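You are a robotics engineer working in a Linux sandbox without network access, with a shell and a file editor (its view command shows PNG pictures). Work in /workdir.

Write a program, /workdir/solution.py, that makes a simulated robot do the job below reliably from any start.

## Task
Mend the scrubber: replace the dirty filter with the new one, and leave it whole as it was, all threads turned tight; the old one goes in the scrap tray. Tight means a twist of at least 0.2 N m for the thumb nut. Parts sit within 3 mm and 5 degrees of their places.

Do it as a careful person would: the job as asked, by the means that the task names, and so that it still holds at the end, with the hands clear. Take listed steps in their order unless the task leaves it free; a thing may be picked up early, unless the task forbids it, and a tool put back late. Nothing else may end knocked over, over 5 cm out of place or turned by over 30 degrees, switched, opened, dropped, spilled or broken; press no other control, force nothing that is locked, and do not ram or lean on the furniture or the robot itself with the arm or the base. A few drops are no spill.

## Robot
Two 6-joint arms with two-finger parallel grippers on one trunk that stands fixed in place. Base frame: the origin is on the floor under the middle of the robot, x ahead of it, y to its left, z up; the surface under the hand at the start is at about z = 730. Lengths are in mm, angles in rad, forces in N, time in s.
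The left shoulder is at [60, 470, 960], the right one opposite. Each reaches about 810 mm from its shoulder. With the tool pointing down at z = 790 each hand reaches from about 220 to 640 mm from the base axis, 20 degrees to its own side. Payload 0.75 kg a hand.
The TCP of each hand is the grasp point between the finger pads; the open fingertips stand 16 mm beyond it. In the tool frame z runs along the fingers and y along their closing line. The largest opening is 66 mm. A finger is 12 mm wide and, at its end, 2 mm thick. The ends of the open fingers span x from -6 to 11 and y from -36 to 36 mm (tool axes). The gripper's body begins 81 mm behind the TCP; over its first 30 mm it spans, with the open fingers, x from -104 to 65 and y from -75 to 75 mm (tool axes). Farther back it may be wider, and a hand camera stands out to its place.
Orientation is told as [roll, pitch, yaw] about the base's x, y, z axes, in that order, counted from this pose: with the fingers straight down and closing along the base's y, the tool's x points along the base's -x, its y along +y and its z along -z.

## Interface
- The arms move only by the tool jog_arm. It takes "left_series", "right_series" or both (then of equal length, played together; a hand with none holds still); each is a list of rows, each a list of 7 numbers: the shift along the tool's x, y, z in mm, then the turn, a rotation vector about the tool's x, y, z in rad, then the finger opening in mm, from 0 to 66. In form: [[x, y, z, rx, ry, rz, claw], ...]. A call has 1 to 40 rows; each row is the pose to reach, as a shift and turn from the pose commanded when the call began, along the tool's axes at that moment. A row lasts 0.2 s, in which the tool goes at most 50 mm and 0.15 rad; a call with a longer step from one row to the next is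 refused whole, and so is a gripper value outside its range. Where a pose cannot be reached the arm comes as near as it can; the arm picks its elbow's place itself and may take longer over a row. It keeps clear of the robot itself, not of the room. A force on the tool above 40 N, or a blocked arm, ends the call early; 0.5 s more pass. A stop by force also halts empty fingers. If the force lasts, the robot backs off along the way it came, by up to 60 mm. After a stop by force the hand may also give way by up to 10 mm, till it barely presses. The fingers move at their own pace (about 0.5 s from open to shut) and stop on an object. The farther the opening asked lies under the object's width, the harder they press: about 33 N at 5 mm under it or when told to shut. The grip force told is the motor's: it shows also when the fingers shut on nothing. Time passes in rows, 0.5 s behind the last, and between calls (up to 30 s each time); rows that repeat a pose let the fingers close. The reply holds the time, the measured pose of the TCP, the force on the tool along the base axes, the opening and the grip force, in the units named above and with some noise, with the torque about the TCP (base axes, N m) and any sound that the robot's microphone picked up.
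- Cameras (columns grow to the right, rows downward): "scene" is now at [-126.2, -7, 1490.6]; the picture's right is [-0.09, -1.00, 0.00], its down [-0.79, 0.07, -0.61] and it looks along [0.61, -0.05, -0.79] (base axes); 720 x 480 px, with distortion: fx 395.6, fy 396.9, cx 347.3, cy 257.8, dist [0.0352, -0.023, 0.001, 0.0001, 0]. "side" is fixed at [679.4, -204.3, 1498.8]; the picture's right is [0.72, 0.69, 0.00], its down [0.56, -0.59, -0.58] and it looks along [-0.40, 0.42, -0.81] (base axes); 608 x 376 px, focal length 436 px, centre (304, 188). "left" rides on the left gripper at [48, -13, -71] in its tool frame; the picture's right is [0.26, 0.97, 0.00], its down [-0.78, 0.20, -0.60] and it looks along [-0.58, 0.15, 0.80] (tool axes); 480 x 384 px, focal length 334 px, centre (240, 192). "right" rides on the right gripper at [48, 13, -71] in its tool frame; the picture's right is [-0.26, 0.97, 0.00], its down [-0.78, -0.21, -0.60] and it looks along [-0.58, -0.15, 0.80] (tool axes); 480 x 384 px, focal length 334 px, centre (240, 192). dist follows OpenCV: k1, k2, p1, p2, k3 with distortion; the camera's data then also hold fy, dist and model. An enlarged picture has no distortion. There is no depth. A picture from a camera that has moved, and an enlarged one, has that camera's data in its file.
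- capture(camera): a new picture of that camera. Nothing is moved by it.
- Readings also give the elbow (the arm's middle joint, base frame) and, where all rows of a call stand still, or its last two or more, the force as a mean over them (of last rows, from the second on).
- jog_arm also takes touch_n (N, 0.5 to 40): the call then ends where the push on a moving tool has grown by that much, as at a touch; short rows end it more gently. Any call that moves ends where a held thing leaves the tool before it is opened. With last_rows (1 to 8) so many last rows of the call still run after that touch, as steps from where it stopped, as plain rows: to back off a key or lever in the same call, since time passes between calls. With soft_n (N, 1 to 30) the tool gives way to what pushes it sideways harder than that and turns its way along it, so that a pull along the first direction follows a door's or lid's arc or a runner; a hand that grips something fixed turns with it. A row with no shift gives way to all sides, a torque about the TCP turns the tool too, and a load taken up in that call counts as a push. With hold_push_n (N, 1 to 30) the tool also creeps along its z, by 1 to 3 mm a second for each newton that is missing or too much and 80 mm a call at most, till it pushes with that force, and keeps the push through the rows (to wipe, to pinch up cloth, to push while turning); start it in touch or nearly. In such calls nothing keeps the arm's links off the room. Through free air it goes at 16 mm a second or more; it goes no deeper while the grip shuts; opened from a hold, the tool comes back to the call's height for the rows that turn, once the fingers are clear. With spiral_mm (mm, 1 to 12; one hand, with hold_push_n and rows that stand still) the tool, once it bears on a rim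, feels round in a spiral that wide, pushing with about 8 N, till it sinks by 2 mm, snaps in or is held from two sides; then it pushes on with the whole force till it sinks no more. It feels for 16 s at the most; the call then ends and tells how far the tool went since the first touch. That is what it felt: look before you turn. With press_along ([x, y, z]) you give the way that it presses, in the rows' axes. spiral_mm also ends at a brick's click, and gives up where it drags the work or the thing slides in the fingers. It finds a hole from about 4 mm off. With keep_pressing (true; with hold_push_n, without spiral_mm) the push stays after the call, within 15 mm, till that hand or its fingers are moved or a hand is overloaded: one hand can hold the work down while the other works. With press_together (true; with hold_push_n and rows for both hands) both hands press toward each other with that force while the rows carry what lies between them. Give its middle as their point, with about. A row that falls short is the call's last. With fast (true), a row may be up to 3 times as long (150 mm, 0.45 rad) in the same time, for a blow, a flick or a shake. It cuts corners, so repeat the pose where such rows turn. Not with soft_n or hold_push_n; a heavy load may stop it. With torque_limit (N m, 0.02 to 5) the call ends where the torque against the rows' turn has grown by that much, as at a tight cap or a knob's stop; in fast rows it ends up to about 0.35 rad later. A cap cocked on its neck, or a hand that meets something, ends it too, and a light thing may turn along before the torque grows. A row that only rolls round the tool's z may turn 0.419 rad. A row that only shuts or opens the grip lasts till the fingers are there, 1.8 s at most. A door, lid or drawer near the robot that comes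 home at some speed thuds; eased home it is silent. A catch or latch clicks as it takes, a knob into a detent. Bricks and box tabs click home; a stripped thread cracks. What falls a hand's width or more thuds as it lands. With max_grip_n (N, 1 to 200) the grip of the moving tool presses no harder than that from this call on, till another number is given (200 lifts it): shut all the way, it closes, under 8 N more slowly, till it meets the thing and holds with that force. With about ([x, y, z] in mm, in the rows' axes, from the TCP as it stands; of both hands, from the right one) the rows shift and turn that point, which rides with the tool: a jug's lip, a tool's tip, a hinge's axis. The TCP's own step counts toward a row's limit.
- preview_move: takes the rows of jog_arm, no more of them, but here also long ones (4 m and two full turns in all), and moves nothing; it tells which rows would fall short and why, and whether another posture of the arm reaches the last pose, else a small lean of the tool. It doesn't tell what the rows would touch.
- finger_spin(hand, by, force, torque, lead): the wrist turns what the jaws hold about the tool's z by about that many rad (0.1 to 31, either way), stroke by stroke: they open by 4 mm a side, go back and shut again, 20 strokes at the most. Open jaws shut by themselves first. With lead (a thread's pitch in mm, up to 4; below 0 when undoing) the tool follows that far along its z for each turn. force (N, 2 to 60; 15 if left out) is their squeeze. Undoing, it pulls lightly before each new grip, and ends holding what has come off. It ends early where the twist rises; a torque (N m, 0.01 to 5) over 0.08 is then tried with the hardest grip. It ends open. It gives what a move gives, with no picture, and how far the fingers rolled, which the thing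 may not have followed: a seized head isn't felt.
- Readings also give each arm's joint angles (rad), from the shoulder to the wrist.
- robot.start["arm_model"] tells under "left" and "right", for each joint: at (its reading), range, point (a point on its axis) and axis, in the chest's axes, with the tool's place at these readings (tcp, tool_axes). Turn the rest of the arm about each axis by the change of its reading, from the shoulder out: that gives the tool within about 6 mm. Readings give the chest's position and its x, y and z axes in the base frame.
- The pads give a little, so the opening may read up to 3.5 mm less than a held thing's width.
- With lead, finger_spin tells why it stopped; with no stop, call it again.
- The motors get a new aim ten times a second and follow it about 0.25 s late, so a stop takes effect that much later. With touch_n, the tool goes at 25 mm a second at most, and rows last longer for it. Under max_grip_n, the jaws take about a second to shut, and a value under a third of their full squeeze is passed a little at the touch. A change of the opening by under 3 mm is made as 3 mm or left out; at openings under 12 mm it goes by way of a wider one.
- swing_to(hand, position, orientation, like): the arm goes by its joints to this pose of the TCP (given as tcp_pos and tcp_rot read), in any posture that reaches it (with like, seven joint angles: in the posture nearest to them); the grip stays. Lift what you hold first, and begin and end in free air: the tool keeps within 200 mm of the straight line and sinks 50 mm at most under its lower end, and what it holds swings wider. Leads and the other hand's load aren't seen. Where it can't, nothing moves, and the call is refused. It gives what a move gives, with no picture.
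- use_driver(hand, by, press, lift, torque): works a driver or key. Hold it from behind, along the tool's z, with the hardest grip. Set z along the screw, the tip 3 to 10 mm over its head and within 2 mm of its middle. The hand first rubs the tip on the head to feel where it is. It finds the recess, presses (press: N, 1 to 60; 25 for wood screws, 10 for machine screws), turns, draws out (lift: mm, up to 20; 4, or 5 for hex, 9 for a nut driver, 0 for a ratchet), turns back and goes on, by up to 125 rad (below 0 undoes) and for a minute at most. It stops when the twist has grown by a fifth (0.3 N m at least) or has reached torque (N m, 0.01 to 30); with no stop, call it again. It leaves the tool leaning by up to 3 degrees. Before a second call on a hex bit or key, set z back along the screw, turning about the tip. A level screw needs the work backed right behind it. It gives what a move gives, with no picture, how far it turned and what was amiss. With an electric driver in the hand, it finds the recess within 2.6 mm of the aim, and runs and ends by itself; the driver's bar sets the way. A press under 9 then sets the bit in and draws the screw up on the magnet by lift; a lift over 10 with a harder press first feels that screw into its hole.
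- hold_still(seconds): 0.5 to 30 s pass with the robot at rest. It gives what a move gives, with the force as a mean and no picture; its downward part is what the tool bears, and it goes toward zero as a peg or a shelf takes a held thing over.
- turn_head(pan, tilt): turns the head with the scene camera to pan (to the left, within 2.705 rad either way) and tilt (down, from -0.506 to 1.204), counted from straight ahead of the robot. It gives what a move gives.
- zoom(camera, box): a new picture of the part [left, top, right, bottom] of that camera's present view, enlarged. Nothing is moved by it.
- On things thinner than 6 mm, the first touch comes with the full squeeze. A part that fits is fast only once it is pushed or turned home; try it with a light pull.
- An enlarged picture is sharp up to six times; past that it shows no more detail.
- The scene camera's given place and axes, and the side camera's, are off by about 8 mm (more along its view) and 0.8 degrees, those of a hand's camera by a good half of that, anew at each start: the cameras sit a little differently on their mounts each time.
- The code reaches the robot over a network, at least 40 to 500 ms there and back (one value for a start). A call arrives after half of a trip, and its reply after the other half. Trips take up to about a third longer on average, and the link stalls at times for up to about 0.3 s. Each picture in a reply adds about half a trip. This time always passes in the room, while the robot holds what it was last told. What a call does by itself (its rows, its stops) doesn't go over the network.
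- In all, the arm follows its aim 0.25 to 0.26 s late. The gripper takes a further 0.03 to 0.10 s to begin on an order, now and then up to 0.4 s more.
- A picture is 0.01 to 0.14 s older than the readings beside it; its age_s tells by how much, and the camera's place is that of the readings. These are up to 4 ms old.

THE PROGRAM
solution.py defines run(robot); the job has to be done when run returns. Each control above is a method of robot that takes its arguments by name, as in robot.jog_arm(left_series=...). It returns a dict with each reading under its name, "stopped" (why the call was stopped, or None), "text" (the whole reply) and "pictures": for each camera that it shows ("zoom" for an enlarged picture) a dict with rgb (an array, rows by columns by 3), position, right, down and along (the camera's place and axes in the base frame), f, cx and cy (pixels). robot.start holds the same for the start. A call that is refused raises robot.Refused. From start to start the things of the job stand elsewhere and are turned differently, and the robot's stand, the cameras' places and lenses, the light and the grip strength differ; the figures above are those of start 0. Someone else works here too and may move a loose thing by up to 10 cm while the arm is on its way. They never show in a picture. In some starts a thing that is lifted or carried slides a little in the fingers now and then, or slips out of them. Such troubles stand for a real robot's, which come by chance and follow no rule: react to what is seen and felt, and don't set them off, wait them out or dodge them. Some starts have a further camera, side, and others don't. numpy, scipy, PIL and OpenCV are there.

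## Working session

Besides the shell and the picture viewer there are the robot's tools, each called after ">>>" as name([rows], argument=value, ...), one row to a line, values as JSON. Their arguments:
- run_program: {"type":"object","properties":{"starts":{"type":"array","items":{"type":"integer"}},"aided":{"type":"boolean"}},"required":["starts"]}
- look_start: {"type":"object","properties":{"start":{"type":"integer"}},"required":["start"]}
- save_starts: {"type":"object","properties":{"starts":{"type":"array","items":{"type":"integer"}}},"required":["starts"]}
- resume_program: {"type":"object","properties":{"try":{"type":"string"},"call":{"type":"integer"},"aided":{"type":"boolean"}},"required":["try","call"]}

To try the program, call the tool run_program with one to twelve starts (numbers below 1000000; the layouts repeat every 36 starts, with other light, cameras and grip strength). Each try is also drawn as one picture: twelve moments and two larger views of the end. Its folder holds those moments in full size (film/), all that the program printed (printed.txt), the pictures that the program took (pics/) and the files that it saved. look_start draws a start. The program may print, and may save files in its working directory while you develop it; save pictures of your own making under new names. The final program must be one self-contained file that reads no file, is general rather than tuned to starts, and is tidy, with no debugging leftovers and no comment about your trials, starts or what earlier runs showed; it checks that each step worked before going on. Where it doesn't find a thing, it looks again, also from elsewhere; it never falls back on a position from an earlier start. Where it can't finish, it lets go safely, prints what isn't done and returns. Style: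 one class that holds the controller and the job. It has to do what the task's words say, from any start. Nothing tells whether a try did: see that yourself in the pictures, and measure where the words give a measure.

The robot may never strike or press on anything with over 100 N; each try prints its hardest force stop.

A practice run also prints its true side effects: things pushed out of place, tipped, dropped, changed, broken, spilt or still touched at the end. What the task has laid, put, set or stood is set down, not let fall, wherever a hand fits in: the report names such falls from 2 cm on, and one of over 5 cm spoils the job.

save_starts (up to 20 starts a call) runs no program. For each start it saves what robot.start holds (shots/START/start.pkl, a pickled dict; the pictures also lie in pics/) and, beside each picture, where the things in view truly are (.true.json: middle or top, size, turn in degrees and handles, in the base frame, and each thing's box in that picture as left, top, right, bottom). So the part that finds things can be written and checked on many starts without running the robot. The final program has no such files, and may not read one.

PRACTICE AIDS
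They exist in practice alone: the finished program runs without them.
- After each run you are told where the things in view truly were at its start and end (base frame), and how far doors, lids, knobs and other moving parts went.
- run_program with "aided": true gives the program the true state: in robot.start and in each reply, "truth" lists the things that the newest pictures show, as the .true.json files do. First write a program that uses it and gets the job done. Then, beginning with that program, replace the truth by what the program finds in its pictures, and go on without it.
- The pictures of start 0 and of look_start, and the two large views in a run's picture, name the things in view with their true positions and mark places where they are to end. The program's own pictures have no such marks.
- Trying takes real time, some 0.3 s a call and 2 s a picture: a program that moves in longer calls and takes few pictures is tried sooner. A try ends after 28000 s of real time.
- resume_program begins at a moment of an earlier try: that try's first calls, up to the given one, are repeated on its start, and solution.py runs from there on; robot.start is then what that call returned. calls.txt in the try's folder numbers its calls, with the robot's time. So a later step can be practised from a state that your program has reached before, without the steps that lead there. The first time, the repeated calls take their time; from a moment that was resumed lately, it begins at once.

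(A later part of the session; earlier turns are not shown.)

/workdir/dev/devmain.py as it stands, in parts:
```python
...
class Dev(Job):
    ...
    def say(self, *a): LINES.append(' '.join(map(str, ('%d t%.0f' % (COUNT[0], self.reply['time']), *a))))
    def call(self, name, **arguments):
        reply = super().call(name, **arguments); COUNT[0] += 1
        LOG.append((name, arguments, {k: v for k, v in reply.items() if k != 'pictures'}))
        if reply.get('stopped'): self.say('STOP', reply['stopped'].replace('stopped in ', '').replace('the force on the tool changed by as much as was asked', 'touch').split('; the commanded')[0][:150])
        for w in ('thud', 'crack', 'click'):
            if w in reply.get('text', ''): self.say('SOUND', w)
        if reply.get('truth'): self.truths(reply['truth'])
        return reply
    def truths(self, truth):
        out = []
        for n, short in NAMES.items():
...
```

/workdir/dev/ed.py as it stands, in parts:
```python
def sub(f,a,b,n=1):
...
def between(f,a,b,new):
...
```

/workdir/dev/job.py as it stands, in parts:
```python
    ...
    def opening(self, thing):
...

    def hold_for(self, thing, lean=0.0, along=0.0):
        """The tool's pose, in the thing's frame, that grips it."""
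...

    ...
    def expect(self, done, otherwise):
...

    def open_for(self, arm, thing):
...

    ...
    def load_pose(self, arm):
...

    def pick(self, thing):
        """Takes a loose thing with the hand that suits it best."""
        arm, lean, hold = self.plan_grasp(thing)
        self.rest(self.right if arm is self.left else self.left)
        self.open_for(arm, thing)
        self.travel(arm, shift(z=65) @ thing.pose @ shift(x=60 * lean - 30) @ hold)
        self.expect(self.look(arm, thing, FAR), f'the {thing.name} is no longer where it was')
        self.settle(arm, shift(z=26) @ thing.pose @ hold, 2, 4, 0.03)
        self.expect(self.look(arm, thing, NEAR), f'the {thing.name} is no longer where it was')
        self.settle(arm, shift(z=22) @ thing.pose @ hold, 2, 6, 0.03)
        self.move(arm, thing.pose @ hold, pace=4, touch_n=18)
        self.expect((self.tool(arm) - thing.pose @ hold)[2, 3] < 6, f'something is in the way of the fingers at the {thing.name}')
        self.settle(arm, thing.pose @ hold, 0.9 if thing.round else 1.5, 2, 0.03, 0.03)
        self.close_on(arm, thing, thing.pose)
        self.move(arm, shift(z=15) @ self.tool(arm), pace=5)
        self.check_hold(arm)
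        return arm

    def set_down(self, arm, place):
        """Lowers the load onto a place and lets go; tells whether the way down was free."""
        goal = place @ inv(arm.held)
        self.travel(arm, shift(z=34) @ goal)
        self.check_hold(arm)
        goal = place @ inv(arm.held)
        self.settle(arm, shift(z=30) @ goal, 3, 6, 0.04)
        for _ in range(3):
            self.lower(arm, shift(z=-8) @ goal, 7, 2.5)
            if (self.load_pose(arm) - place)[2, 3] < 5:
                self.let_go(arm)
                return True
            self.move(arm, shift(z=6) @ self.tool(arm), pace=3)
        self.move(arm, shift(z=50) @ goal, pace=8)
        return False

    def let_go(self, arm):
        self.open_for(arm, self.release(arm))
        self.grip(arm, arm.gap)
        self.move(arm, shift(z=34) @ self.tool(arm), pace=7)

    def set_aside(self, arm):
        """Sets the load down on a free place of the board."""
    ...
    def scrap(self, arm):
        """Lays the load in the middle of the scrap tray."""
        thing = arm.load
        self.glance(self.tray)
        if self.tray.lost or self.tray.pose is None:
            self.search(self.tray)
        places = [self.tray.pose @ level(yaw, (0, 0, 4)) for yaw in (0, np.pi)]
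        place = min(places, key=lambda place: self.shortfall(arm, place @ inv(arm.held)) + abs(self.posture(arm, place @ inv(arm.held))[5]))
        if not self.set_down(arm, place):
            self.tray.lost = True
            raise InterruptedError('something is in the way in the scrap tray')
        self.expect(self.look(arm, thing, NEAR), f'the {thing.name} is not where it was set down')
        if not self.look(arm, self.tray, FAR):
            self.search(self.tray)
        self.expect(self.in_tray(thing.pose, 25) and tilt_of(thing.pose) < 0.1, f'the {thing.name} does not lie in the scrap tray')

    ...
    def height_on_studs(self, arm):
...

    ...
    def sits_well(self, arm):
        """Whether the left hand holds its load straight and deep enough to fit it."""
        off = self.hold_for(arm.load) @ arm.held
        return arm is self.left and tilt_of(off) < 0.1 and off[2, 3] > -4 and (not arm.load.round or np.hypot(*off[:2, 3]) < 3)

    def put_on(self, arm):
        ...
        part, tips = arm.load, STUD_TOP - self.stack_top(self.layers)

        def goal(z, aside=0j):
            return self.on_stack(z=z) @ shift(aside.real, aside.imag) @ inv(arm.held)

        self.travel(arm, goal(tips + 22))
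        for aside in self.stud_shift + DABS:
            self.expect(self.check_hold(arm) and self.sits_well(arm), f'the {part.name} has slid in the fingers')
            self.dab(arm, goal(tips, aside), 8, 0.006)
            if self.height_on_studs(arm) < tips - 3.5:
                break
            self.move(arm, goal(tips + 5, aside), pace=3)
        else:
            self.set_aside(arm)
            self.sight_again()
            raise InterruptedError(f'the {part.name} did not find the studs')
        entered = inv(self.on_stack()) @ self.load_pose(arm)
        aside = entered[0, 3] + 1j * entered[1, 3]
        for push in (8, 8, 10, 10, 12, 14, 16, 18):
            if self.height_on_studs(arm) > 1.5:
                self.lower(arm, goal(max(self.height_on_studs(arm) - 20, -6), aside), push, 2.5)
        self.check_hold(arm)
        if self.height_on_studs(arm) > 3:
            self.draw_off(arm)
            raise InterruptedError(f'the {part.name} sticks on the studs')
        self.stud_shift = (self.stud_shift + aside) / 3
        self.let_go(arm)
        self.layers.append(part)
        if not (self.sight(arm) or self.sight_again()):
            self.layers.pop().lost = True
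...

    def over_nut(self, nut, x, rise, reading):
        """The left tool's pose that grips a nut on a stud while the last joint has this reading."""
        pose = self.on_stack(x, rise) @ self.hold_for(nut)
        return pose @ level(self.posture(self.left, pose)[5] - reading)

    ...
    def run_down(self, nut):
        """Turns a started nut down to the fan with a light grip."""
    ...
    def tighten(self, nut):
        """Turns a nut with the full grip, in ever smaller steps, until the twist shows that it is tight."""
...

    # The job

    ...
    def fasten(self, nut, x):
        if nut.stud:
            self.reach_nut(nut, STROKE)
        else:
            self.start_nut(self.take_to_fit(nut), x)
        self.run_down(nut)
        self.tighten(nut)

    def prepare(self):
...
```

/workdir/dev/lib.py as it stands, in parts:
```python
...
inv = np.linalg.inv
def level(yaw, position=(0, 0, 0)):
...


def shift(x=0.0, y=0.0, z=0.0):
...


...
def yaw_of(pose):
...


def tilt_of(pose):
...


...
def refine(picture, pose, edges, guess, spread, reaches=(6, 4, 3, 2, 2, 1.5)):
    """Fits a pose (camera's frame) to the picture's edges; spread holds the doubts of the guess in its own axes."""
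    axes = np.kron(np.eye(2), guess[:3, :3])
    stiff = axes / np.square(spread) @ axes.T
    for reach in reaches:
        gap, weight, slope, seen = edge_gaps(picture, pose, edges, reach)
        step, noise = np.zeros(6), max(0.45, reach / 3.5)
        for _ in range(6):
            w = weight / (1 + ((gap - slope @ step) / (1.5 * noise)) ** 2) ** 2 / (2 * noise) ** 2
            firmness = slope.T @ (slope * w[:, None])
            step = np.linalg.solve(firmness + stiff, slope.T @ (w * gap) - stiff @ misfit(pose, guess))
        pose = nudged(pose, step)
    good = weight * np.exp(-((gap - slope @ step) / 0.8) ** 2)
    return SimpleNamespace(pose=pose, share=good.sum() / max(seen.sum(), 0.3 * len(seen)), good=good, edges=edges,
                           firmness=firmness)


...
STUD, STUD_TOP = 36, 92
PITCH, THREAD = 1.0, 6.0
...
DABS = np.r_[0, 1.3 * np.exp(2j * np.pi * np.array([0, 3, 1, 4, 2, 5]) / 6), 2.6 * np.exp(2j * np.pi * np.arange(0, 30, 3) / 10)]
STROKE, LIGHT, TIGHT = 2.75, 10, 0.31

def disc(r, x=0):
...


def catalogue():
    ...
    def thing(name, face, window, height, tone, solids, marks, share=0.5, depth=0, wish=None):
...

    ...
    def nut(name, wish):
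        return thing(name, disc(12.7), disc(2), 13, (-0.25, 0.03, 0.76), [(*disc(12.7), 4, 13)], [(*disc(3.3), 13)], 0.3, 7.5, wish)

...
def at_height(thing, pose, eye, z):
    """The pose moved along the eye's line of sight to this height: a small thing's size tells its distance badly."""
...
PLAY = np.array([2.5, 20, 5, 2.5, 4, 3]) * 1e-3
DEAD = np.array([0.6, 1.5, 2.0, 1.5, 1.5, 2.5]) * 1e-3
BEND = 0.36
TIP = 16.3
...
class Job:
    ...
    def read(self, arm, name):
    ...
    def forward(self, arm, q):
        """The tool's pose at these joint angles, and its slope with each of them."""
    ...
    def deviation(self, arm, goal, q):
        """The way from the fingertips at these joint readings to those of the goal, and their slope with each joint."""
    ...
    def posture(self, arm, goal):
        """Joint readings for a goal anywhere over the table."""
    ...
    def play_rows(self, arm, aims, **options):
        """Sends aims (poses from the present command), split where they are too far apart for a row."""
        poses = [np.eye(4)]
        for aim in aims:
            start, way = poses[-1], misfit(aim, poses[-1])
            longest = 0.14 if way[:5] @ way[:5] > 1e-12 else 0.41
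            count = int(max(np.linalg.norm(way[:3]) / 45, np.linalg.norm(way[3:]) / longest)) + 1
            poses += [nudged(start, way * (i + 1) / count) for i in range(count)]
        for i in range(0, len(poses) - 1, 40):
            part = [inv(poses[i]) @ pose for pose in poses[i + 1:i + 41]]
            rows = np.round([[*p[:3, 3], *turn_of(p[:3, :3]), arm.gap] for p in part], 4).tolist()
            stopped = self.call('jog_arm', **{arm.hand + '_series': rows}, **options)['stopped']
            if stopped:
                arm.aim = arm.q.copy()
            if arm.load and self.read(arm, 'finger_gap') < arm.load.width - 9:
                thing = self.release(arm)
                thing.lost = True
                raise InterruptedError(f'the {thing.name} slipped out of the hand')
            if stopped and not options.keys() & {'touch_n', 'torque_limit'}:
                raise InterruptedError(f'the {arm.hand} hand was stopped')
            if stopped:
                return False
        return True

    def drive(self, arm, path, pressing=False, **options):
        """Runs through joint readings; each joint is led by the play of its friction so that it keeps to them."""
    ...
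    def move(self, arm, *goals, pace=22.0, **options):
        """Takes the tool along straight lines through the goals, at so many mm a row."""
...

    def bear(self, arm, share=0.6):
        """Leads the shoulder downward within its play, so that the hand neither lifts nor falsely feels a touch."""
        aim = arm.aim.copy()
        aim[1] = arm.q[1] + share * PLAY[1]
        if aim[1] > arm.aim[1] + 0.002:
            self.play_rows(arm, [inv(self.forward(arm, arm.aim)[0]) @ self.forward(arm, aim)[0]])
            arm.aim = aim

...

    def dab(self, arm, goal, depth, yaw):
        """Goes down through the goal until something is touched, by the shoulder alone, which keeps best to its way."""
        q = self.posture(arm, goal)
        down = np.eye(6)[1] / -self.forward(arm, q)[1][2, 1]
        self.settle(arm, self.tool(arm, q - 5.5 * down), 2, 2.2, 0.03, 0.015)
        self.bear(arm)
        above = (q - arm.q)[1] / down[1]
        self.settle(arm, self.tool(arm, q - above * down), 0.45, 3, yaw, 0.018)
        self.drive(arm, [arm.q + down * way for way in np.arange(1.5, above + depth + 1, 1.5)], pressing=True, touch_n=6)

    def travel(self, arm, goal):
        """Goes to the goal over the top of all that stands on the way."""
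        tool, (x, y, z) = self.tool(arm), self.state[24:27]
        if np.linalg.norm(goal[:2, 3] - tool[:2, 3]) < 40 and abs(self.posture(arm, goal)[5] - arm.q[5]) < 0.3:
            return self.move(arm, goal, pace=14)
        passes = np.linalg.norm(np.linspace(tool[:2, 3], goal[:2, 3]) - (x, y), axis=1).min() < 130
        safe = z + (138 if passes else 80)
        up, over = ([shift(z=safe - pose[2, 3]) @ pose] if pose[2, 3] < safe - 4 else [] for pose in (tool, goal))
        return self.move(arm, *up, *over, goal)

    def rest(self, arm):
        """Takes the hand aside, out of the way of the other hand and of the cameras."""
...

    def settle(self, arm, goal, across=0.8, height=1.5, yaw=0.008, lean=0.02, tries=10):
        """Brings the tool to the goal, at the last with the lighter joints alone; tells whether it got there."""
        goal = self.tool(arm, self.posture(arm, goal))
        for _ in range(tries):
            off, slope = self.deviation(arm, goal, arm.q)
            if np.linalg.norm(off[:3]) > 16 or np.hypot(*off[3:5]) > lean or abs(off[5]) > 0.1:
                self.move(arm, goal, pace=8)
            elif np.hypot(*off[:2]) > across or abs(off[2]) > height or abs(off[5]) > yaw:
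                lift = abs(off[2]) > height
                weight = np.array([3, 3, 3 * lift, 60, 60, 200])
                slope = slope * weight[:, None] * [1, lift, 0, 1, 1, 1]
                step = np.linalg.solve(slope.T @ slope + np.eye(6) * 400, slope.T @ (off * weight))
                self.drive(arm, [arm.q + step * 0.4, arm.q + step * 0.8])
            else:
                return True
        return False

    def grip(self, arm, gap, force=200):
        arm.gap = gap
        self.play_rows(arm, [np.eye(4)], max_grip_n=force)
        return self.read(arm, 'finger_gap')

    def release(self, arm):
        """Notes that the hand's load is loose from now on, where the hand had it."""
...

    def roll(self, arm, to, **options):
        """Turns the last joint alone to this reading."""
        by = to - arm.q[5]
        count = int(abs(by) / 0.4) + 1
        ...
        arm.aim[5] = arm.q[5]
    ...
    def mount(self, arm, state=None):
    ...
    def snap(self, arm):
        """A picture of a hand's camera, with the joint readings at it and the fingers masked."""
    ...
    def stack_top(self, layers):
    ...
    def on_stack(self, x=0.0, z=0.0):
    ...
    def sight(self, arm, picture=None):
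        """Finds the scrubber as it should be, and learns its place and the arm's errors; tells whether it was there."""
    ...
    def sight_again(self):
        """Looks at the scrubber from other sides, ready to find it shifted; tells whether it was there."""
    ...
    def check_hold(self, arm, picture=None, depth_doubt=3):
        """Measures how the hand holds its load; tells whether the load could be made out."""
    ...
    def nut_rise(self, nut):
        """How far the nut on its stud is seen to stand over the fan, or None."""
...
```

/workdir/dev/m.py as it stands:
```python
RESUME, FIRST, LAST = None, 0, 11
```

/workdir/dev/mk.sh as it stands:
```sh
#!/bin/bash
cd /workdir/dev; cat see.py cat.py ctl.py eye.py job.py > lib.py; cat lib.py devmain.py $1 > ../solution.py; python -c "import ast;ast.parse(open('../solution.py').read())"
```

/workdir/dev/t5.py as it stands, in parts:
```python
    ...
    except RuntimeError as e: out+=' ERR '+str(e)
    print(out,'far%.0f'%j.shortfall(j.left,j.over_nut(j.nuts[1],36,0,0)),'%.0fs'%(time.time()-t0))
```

```bash
cd /workdir/dev && mkdir -p v4 && cp see.py cat.py ctl.py eye.py job.py devmain.py v4/ && python - <<'E'
from ed import *
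sub('cat.py','disc(12.7)','disc(12.5)',2)
sub('cat.py','STROKE, LIGHT, TIGHT = 2.75, 10, 0.31','STROKE, LIGHT = 2.75, 10\nTIGHT = 0.2 + 0.045  # N m, with the friction of the last joint')
sub('ctl.py','''            if stopped:
                arm.aim = arm.q.copy()
''','''            if stopped:
                arm.aim = arm.q + SHOULDER * PLAY / 2
''')
sub('ctl.py','BEND = 0.36','SHOULDER = np.eye(6)[1]\nBEND = 0.36')
between('ctl.py','    def bear(self','    def travel(self','''    def bear(self, arm, share):
        """Leads the shoulder downward by this share of its play (over 1, the hand presses), and eases the other joints."""
        aim = arm.q + np.where(SHOULDER, share * PLAY, np.clip(arm.aim - arm.q, -PLAY, PLAY))
        if abs(aim - arm.aim).max() > 0.004:
            self.play_rows(arm, [inv(self.forward(arm, arm.aim)[0]) @ self.forward(arm, aim)[0]])
            arm.aim = aim

    def downward(self, arm, q):
        """The turn of the shoulder that lowers the tool by a mm."""
        return SHOULDER / -self.forward(arm, q)[1][2, 1]

    def lift(self, arm, z):
        """Raises the tool to at least about this height, by the shoulder alone."""
        for _ in range(3):
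            if (way := z - self.tool(arm)[2, 3]) > 2:
                self.drive(arm, [arm.q - self.downward(arm, arm.q) * way * share for share in (0.5, 1)])

    def lower(self, arm, goal):
        """Goes down toward a goal that may lie a little beyond a touch: the soft arm then presses with a few newtons."""
        self.move(arm, goal, pace=3, pressing=True, touch_n=25)

    def dab(self, arm, goal, depth, yaw):
        """Presses down through the goal by the shoulder alone, which keeps best to its way."""
        q = self.posture(arm, goal)
        down = self.downward(arm, q)
        self.settle(arm, self.tool(arm, q - 8 * down), 2, 3, 0.03, 0.02)
        self.bear(arm, 0.3)
        above = max((q - arm.q)[1] / down[1], 0)
        self.settle(arm, self.tool(arm, q - above * down), 0.45, 6, yaw, 0.025)
        self.drive(arm, [arm.q + down * way for way in np.linspace(1, above + depth, 8)], pressing=True)

''')
between('ctl.py','    def settle(self','    def grip(self','''    def settle(self, arm, goal, across=0.8, height=1.5, yaw=0.008, lean=0.025):
        """Brings the tool to the goal, at the last without the elbow; tells whether it got there.

        Every move scatters, and the more so the straighter the arm is.
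        """
        q = self.posture(arm, goal)
        goal, bend, gain, pushed = self.tool(arm, q), q[2] - arm.straight, 0.85, 0.0
        across, height = max(across, 0.5 / bend), max(height, 1.25 / bend)
        for _ in range(12):
            off, slope = self.deviation(arm, goal, arm.q)
            before, lift = arm.q, abs(off[2]) > height
            if np.linalg.norm(off[:3]) > 18 or np.hypot(*off[3:5]) > lean or abs(off[5]) > 0.1:
                self.move(arm, goal, pace=8)
            elif np.hypot(*off[:2]) > across or lift or abs(off[5]) > yaw:
                weight = np.array([3, 3, 3 * lift, 60, 60, 200])
                slope = slope * weight[:, None] * [1, lift, 0, 1, 1, 1]
                step = gain * np.linalg.solve(slope.T @ slope + np.eye(6) * 400, slope.T @ (off * weight))
                self.drive(arm, [arm.q + step / 2, arm.q + step])
                gain = max(0.85 * gain, 0.5)
            else:
                return True
            pushed = pushed - off[2] if off[2] < -height and arm.q[1] < before[1] + 0.003 else 0
            if pushed > 25:
                arm.aim = arm.aim + 0.7 * pushed * self.downward(arm, arm.q)
                self.bear(arm, 0)
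                break
        return False

''')
sub('job.py','''        self.move(arm, thing.pose @ hold, pace=4, touch_n=18)
        self.expect((self.tool(arm) - thing.pose @ hold)[2, 3] < 6, f'something is in the way of the fingers at the {thing.name}')
        self.settle(arm, thing.pose @ hold, 0.9 if thing.round else 1.5, 2, 0.03, 0.03)
''','''        self.move(arm, shift(z=1) @ thing.pose @ hold, pace=4, touch_n=25)
        self.expect(self.settle(arm, thing.pose @ hold, 1 if thing.round else 1.6, 2.2, 0.03, 0.03),
                    f'the fingers did not come round the {thing.name}')
''')
sub('job.py','''        for _ in range(3):
            self.lower(arm, shift(z=-8) @ goal, 7, 2.5)
            if (self.load_pose(arm) - place)[2, 3] < 5:
                self.let_go(arm)
                return True
            self.move(arm, shift(z=6) @ self.tool(arm), pace=3)
''','''        for depth in (6, 12):
            self.lower(arm, shift(z=-depth) @ goal)
            if (self.load_pose(arm) - place)[2, 3] < depth / 2:
                self.let_go(arm)
                return True
''')
sub('job.py','''        self.open_for(arm, self.release(arm))
        self.grip(arm, arm.gap)
''','''        self.bear(arm, 0.5)
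        self.open_for(arm, self.release(arm))
        self.grip(arm, arm.gap)
''')
sub('job.py','''        off = self.hold_for(arm.load) @ arm.held
        return arm is self.left and tilt_of(off) < 0.1 and off[2, 3] > -4 and (not arm.load.round or np.hypot(*off[:2, 3]) < 3)''',
'''        thing = arm.load
        off = self.hold_for(thing) @ arm.held
        return arm is self.left and tilt_of(off) < 0.1 and thing.depth + off[2, 3] > 2.5 and (not thing.round or abs(off[0, 3]) < 4)''')
sub('job.py','''            self.dab(arm, goal(tips, aside), 8, 0.006)
            if self.height_on_studs(arm) < tips - 3.5:
                break
            self.move(arm, goal(tips + 5, aside), pace=3)
''','''            self.dab(arm, goal(tips, aside), 12, 0.006)
            if self.height_on_studs(arm) < tips - 4:
                break
            self.lift(arm, goal(tips + 8)[2, 3])
''')
sub('job.py','''        for push in (8, 8, 10, 10, 12, 14, 16, 18):
            if self.height_on_studs(arm) > 1.5:
                self.lower(arm, goal(max(self.height_on_studs(arm) - 20, -6), aside), push, 2.5)
''','''        for _ in range(6):
            if self.height_on_studs(arm) > 1.5:
                self.lower(arm, goal(max(self.height_on_studs(arm) - 22, -8), aside))
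''')
between('job.py','    def over_nut(self','    # The job','''    def over_nut(self, x, rise, reading, along=0.0):
        """The left tool's pose that grips a nut on a stud while the last joint has this reading."""
        pose = self.on_stack(x, rise) @ self.hold_for(self.nuts[0])
        return pose @ level(self.posture(self.left, pose)[5] - reading) @ shift(x=-along)

    def reach_nut(self, nut, reading):
        """Brings the open left hand over a nut that is on its stud."""
        arm = self.left
        self.rest(self.right)
        self.open_for(arm, nut)
        self.travel(arm, self.over_nut(nut.stud, nut.rise + 32, reading))
        self.sight(arm)
        self.settle(arm, self.over_nut(nut.stud, nut.rise + 14, reading), 2, 4)
        if not self.sight(arm):
            self.expect(not self.sight_again(), 'the scrubber has shifted')
            raise RuntimeError('the scrubber does not look as it should')
        if self.nut_rise(nut) is None:
            nut.pose, nut.stud, nut.lost = self.on_stack(nut.stud), None, True
            raise InterruptedError(f'the {nut.name} is not on its stud')

    def grip_nut(self, nut, force, along=0.0):
        """Comes down round the nut, grips it and bears on it, so that the scrubber stays in its brackets."""
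        arm = self.left
        self.bear(arm, 0.6)
        self.expect(self.settle(arm, self.over_nut(nut.stud, nut.rise, arm.q[5], along), 1.1, 2.5, 0.1),
                    f'the hand did not come round the {nut.name}')
        self.expect(abs(self.grip(arm, 0, force) + 0.5 - nut.width) < 3, f'the fingers did not close on the {nut.name}')
        self.bear(arm, 1.5)

    def stroke(self, nut, to, force, along=0.0):
        """Grips the nut and turns the last joint to this reading."""
        arm, start = self.left, self.left.q[5]
        self.grip_nut(nut, force, along)
        self.roll(arm, to)
        nut.rise = max(nut.rise + (arm.q[5] - start) * PITCH / (2 * np.pi), 0)

    def turn_back(self, nut, reading):
        """Opens, turns back well clear of the fan, and tells how high the nut is seen to stand."""
        arm = self.left
        self.bear(arm, 0.3)
        self.grip(arm, self.opening(nut))
        self.lift(arm, self.over_nut(nut.stud, nut.rise + 7, reading)[2, 3])
        self.roll(arm, reading)
        rise = self.nut_rise(nut)
        self.expect(rise is not None, f'the {nut.name} is not seen on its stud')
        nut.rise = max(nut.rise + 0.25 * (rise - nut.rise), 0)
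        return rise

    def unscrew(self, nut):
        """Turns a nut off its stud and keeps it in the hand; once it is loose, a light grip does not rock the scrubber."""
        arm, x, seen = self.left, nut.stud, nut.rise
        self.reach_nut(nut, -STROKE)
        for _ in range(18):
            if nut.rise < 0.3 or seen < 0.6 and nut.rise > 1.2:
                self.stroke(nut, 0.9 - STROKE, 200, PADS)
                self.turn_back(nut, -STROKE)
            self.stroke(nut, STROKE, LIGHT)
            off, nut.rise = nut.rise > THREAD + 0.6, min(nut.rise, THREAD + 0.6)
            seen = self.turn_back(nut, 0 if off else -STROKE)
            if off and self.lift_off(nut):
                return arm
        raise InterruptedError(f'the {nut.name} does not come off')

    def lift_off(self, nut):
        """Lifts an unscrewed nut from its stud; tells whether it came without the scrubber."""
        arm, x, nut.rise = self.left, nut.stud, THREAD
        self.grip_nut(nut, 200, PADS / 2)
        tool = self.tool(arm)
        arm.load, arm.held, nut.stud = nut, inv(tool) @ level(yaw_of(tool), self.on_stack(x, THREAD)[:3, 3]), None
        self.lift(arm, tool[2, 3] + 6)
        picture = self.snap(arm)
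        self.check_hold(arm, picture)
        if self.sight(arm, picture):
            return True
        self.lower(arm, shift(z=-5) @ tool)
        arm.load, nut.stud, nut.rise = None, x, THREAD - 1
        self.turn_back(nut, -STROKE)
        return False

    def start_nut(self, arm, x):
        """Sets the nut in the hand on a stud; a first touch beside the hole tells how deep the nut sits in the fingers."""
        nut, tip = arm.load, STUD_TOP - self.stack_top(self.layers)

        def goal(z, aside=0j):
            tool = self.over_nut(x, z, STROKE)
            return shift(*(self.on_stack(x, z) - tool @ arm.held)[:3, 3]) @ tool @ shift(aside.real, aside.imag)

        def measure(depth_doubt):
            picture = self.snap(arm)
            self.expect(self.check_hold(arm, picture, depth_doubt) and self.sits_well(arm), f'the {nut.name} has slid in the fingers')
            self.sight(arm, picture)

        self.travel(arm, goal(35))
        measure(2)
        self.settle(arm, goal(tip + 12), 2, 4)
        measure(2)
        self.dab(arm, goal(tip, 4j), 10, 0.1)
        measure(2)
        self.expect(abs(self.height_on_studs(arm) - tip) < 4, f'the {nut.name} did not meet its stud')
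        eye = self.tool(arm) @ self.mount(arm)
        arm.held = inv(self.tool(arm)) @ at_height(nut, self.load_pose(arm), eye, self.on_stack(z=tip)[2, 3])
        for aside in np.r_[0, 0, 0.7 * DABS[:7]]:
            self.lift(arm, self.tool(arm)[2, 3] + 8)
            self.dab(arm, goal(tip, aside), 10, 0.1)
            measure(0.03)
            *off, rise = (inv(self.on_stack(x)) @ self.load_pose(arm))[:3, 3]
            if tip - 4.5 < rise < tip - 1.5 and np.hypot(*off) < 2.5:
                arm.load, nut.stud, nut.rise = None, x, THREAD
                self.bear(arm, 1.5)
                self.roll(arm, STROKE - 1.5)
                self.turn_back(nut, STROKE)
                return
        raise InterruptedError(f'the {nut.name} did not find its stud')

    def wrench(self, nut):
        """Turns a nut on with the full grip until the fingers slip a little; tells the twist that was reached."""
        arm, twists = self.left, [0, 0]
        self.grip_nut(nut, 200, PADS)
        gap, height, end = self.read(arm, 'finger_gap'), self.tool(arm)[2, 3], arm.q[5] - 1
        while arm.q[5] > end and self.read(arm, 'finger_gap') > gap - 0.7 and self.tool(arm)[2, 3] < height + 3:
            by = 0.06 if max(twists) > 0.17 else 0.16
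            self.play_rows(arm, [level(by)] * 3)
            arm.aim[5] = arm.q[5]
            twists.append(self.read(arm, 'moment')[2])
            if max(twists[:-1]) <= 0.17 < twists[-1]:
                end = arm.q[5] - 0.36
        return np.convolve(twists, np.ones(3) / 3).max()

    def screw_down(self, nut):
        """Runs a started nut down to the fan with a light grip, and turns it tight twice over."""
        twists = [0]
        for _ in range(22):
            if nut.rise > 0.1 or twists[-1] < 0.17:
                down = nut.rise < 0.5
                self.stroke(nut, -STROKE, LIGHT)
                self.turn_back(nut, STROKE)
                if not down:
                    continue
            twists.append(self.wrench(nut))
            if twists[-1] > 0.17:
                nut.rise = 0.0
            rise, nut.rise = self.turn_back(nut, STROKE), 0.0
            if twists[-1] > 0.17 and rise > 2.5:
                break
            if sorted(twists)[-2] > TIGHT or len(twists) > 5 and max(twists) > TIGHT:
                self.move(self.left, shift(z=30) @ self.tool(self.left), pace=7)
                return
        self.set_aside(self.unscrew(nut))
        raise InterruptedError(f'the {nut.name} did not come tight on the fan')

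''')
sub('cat.py','STROKE, LIGHT = 2.75, 10','STROKE, LIGHT, PADS = 2.75, 10, 2.0')
sub('job.py','''        self.run_down(nut)
        self.tighten(nut)
''','''        self.screw_down(nut)
''')
between('ctl.py','    def roll(self',None,'''    def roll(self, arm, to):
        """Turns the last joint alone to this reading."""
        by = to - arm.q[5]
        count = int(abs(by) / 0.4) + 1
        self.play_rows(arm, [level(-by * (i + 1) / count) for i in range(count)])
        arm.aim[5] = arm.q[5]
''')
sub('ctl.py',"if stopped and not options.keys() & {'touch_n', 'torque_limit'}:","if stopped and 'touch_n' not in options:")
sub('devmain.py','''        if reply.get('truth'): self.truths(reply['truth'])
''','''        if reply.get('truth'): self.truths(reply['truth'])
        if self.reply['time'] > CAP: raise SystemError('cap')
''')
sub('devmain.py','''    def dab(self''','''    def wrench(self, nut):
        r = super().wrench(nut); self.say('wrench %.3f' % r); return r
    def dab(self''')
open('m.py','w').write('RESUME, FIRST, LAST, CAP = None, 0, 11, 1750\n')
E
grep -n "over_nut\|regrip\|centre_on\|\.bear(\|\.lower(\|np.eye(6)\[1\]" *.py | grep -v "^lib\|^e[0-9]" | cut -c1-140; sed -i 's/j.over_nut(j.nuts\[1\],36,0,0)/j.over_nut(36,0,0)/' t5.py; ./mk.sh m.py; python t5.py 3 7 | cut -c1-200; python -m pyflakes lib.py 2>&1 | head
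```

```text
ctl.py:6:SHOULDER = np.eye(6)[1]
ctl.py:237:        self.bear(arm, 0.3)
ctl.py:288:                self.bear(arm, 0)
job.py:113:            self.lower(arm, shift(z=-depth) @ goal)
job.py:121:        self.bear(arm, 0.5)
job.py:216:                self.lower(arm, goal(max(self.height_on_studs(arm) - 22, -8), aside))
job.py:231:    def over_nut(self, x, rise, reading, along=0.0):
job.py:241:        self.travel(arm, self.over_nut(nut.stud, nut.rise + 32, reading))
job.py:243:        self.settle(arm, self.over_nut(nut.stud, nut.rise + 14, reading), 2, 4)
job.py:254:        self.bear(arm, 0.6)
job.py:255:        self.expect(self.settle(arm, self.over_nut(nut.stud, nut.rise, arm.q[5], along), 1.1, 2.5, 0.1),
job.py:258:        self.bear(arm, 1.5)
job.py:270:        self.bear(arm, 0.3)
job.py:272:        self.lift(arm, self.over_nut(nut.stud, nut.rise + 7, reading)[2, 3])
job.py:305:        self.lower(arm, shift(z=-5) @ tool)
job.py:315:            tool = self.over_nut(x, z, STROKE)
job.py:339:                self.bear(arm, 1.5)
t5.py:34:    print(out,'far%.0f'%j.shortfall(j.left,j.over_nut(j.nuts[1],36,0,0)),'%.0fs'%(time.time()-t0))
 3 430,35 new( 124   60  164) ( -30 -135   90)( -30  -90   90)(-180 -112   90)( -98 -112   90)[r 0.00 0 r30 s0](  45 -135   90)[l 0.00 0 r22 s0] far7 0s
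 7 430,35 new(  45  100 -173) ( -30 -135   90)( -30  -90   90)(-180 -112   90)( -98 -112   90)[l 0.45 14 r8 s0](  45 -135  180)[l 0.00 0 r36 s0] far7 1s
python3.13: No module named pyflakes
```

```bash
cd /workdir; ls; ls dev; ls runs | tail -20; wc -l solution.py dev/*.py; cat dev/m.py; cat dev/mk.sh
```

```text
dev
pics
runs
shots
solution.py
start0
an1.py
an2.py
an3.py
an4.py
an5.py
an6.py
an7.py
base.py
c2.py
c3.py
cat.py
col.py
ctl.py
dbg.py
devmain.py
e1.py
e10.py
e2.py
e3.py
e4.py
e5.py
e6.py
e7.py
e8.py
e9.py
ed.py
eye.py
fing.py
job.py
kin.py
lib.py
m.py
mk.sh
old
raw.py
see.py
t1.py
t2.py
t3.py
t4.py
t5.py
t6.py
t7.py
tr.sh
tw.py
v1
v2
v3
v4
vis.py
010_start0
011_start0
012_start0
013_start36
013_start39
013_start43
013_start63
014_start100
014_start72
014_start75
014_start79
015_start100
016_start100
017_start100
018_start100
019_start100
019_start112
019_start72
019_start75
019_start79
  1480 solution.py
    12 dev/an1.py
    25 dev/an2.py
    20 dev/an3.py
     6 dev/an4.py
    17 dev/an5.py
    39 dev/an6.py
    14 dev/an7.py
    32 dev/base.py
    10 dev/c2.py
    19 dev/c3.py
    56 dev/cat.py
    19 dev/col.py
   308 dev/ctl.py
    49 dev/dbg.py
    91 dev/devmain.py
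    20 dev/e1.py
    29 dev/e10.py
    18 dev/e2.py
    30 dev/e3.py
    33 dev/e4.py
    31 dev/e5.py
    29 dev/e6.py
    16 dev/e7.py
    23 dev/e8.py
    25 dev/e9.py
     4 dev/ed.py
   275 dev/eye.py
    68 dev/fing.py
   479 dev/job.py
    28 dev/kin.py
  1388 dev/lib.py
     1 dev/m.py
     9 dev/raw.py
   270 dev/see.py
     8 dev/t1.py
    20 dev/t2.py
    16 dev/t3.py
    11 dev/t4.py
    34 dev/t5.py
    11 dev/t6.py
    19 dev/t7.py
    10 dev/tw.py
    51 dev/vis.py
  5153 total
RESUME, FIRST, LAST, CAP = None, 0, 11, 1750
#!/bin/bash
cd /workdir/dev; cat see.py cat.py ctl.py eye.py job.py > lib.py; cat lib.py devmain.py $1 > ../solution.py; python -c "import ast;ast.parse(open('../solution.py').read())"
```

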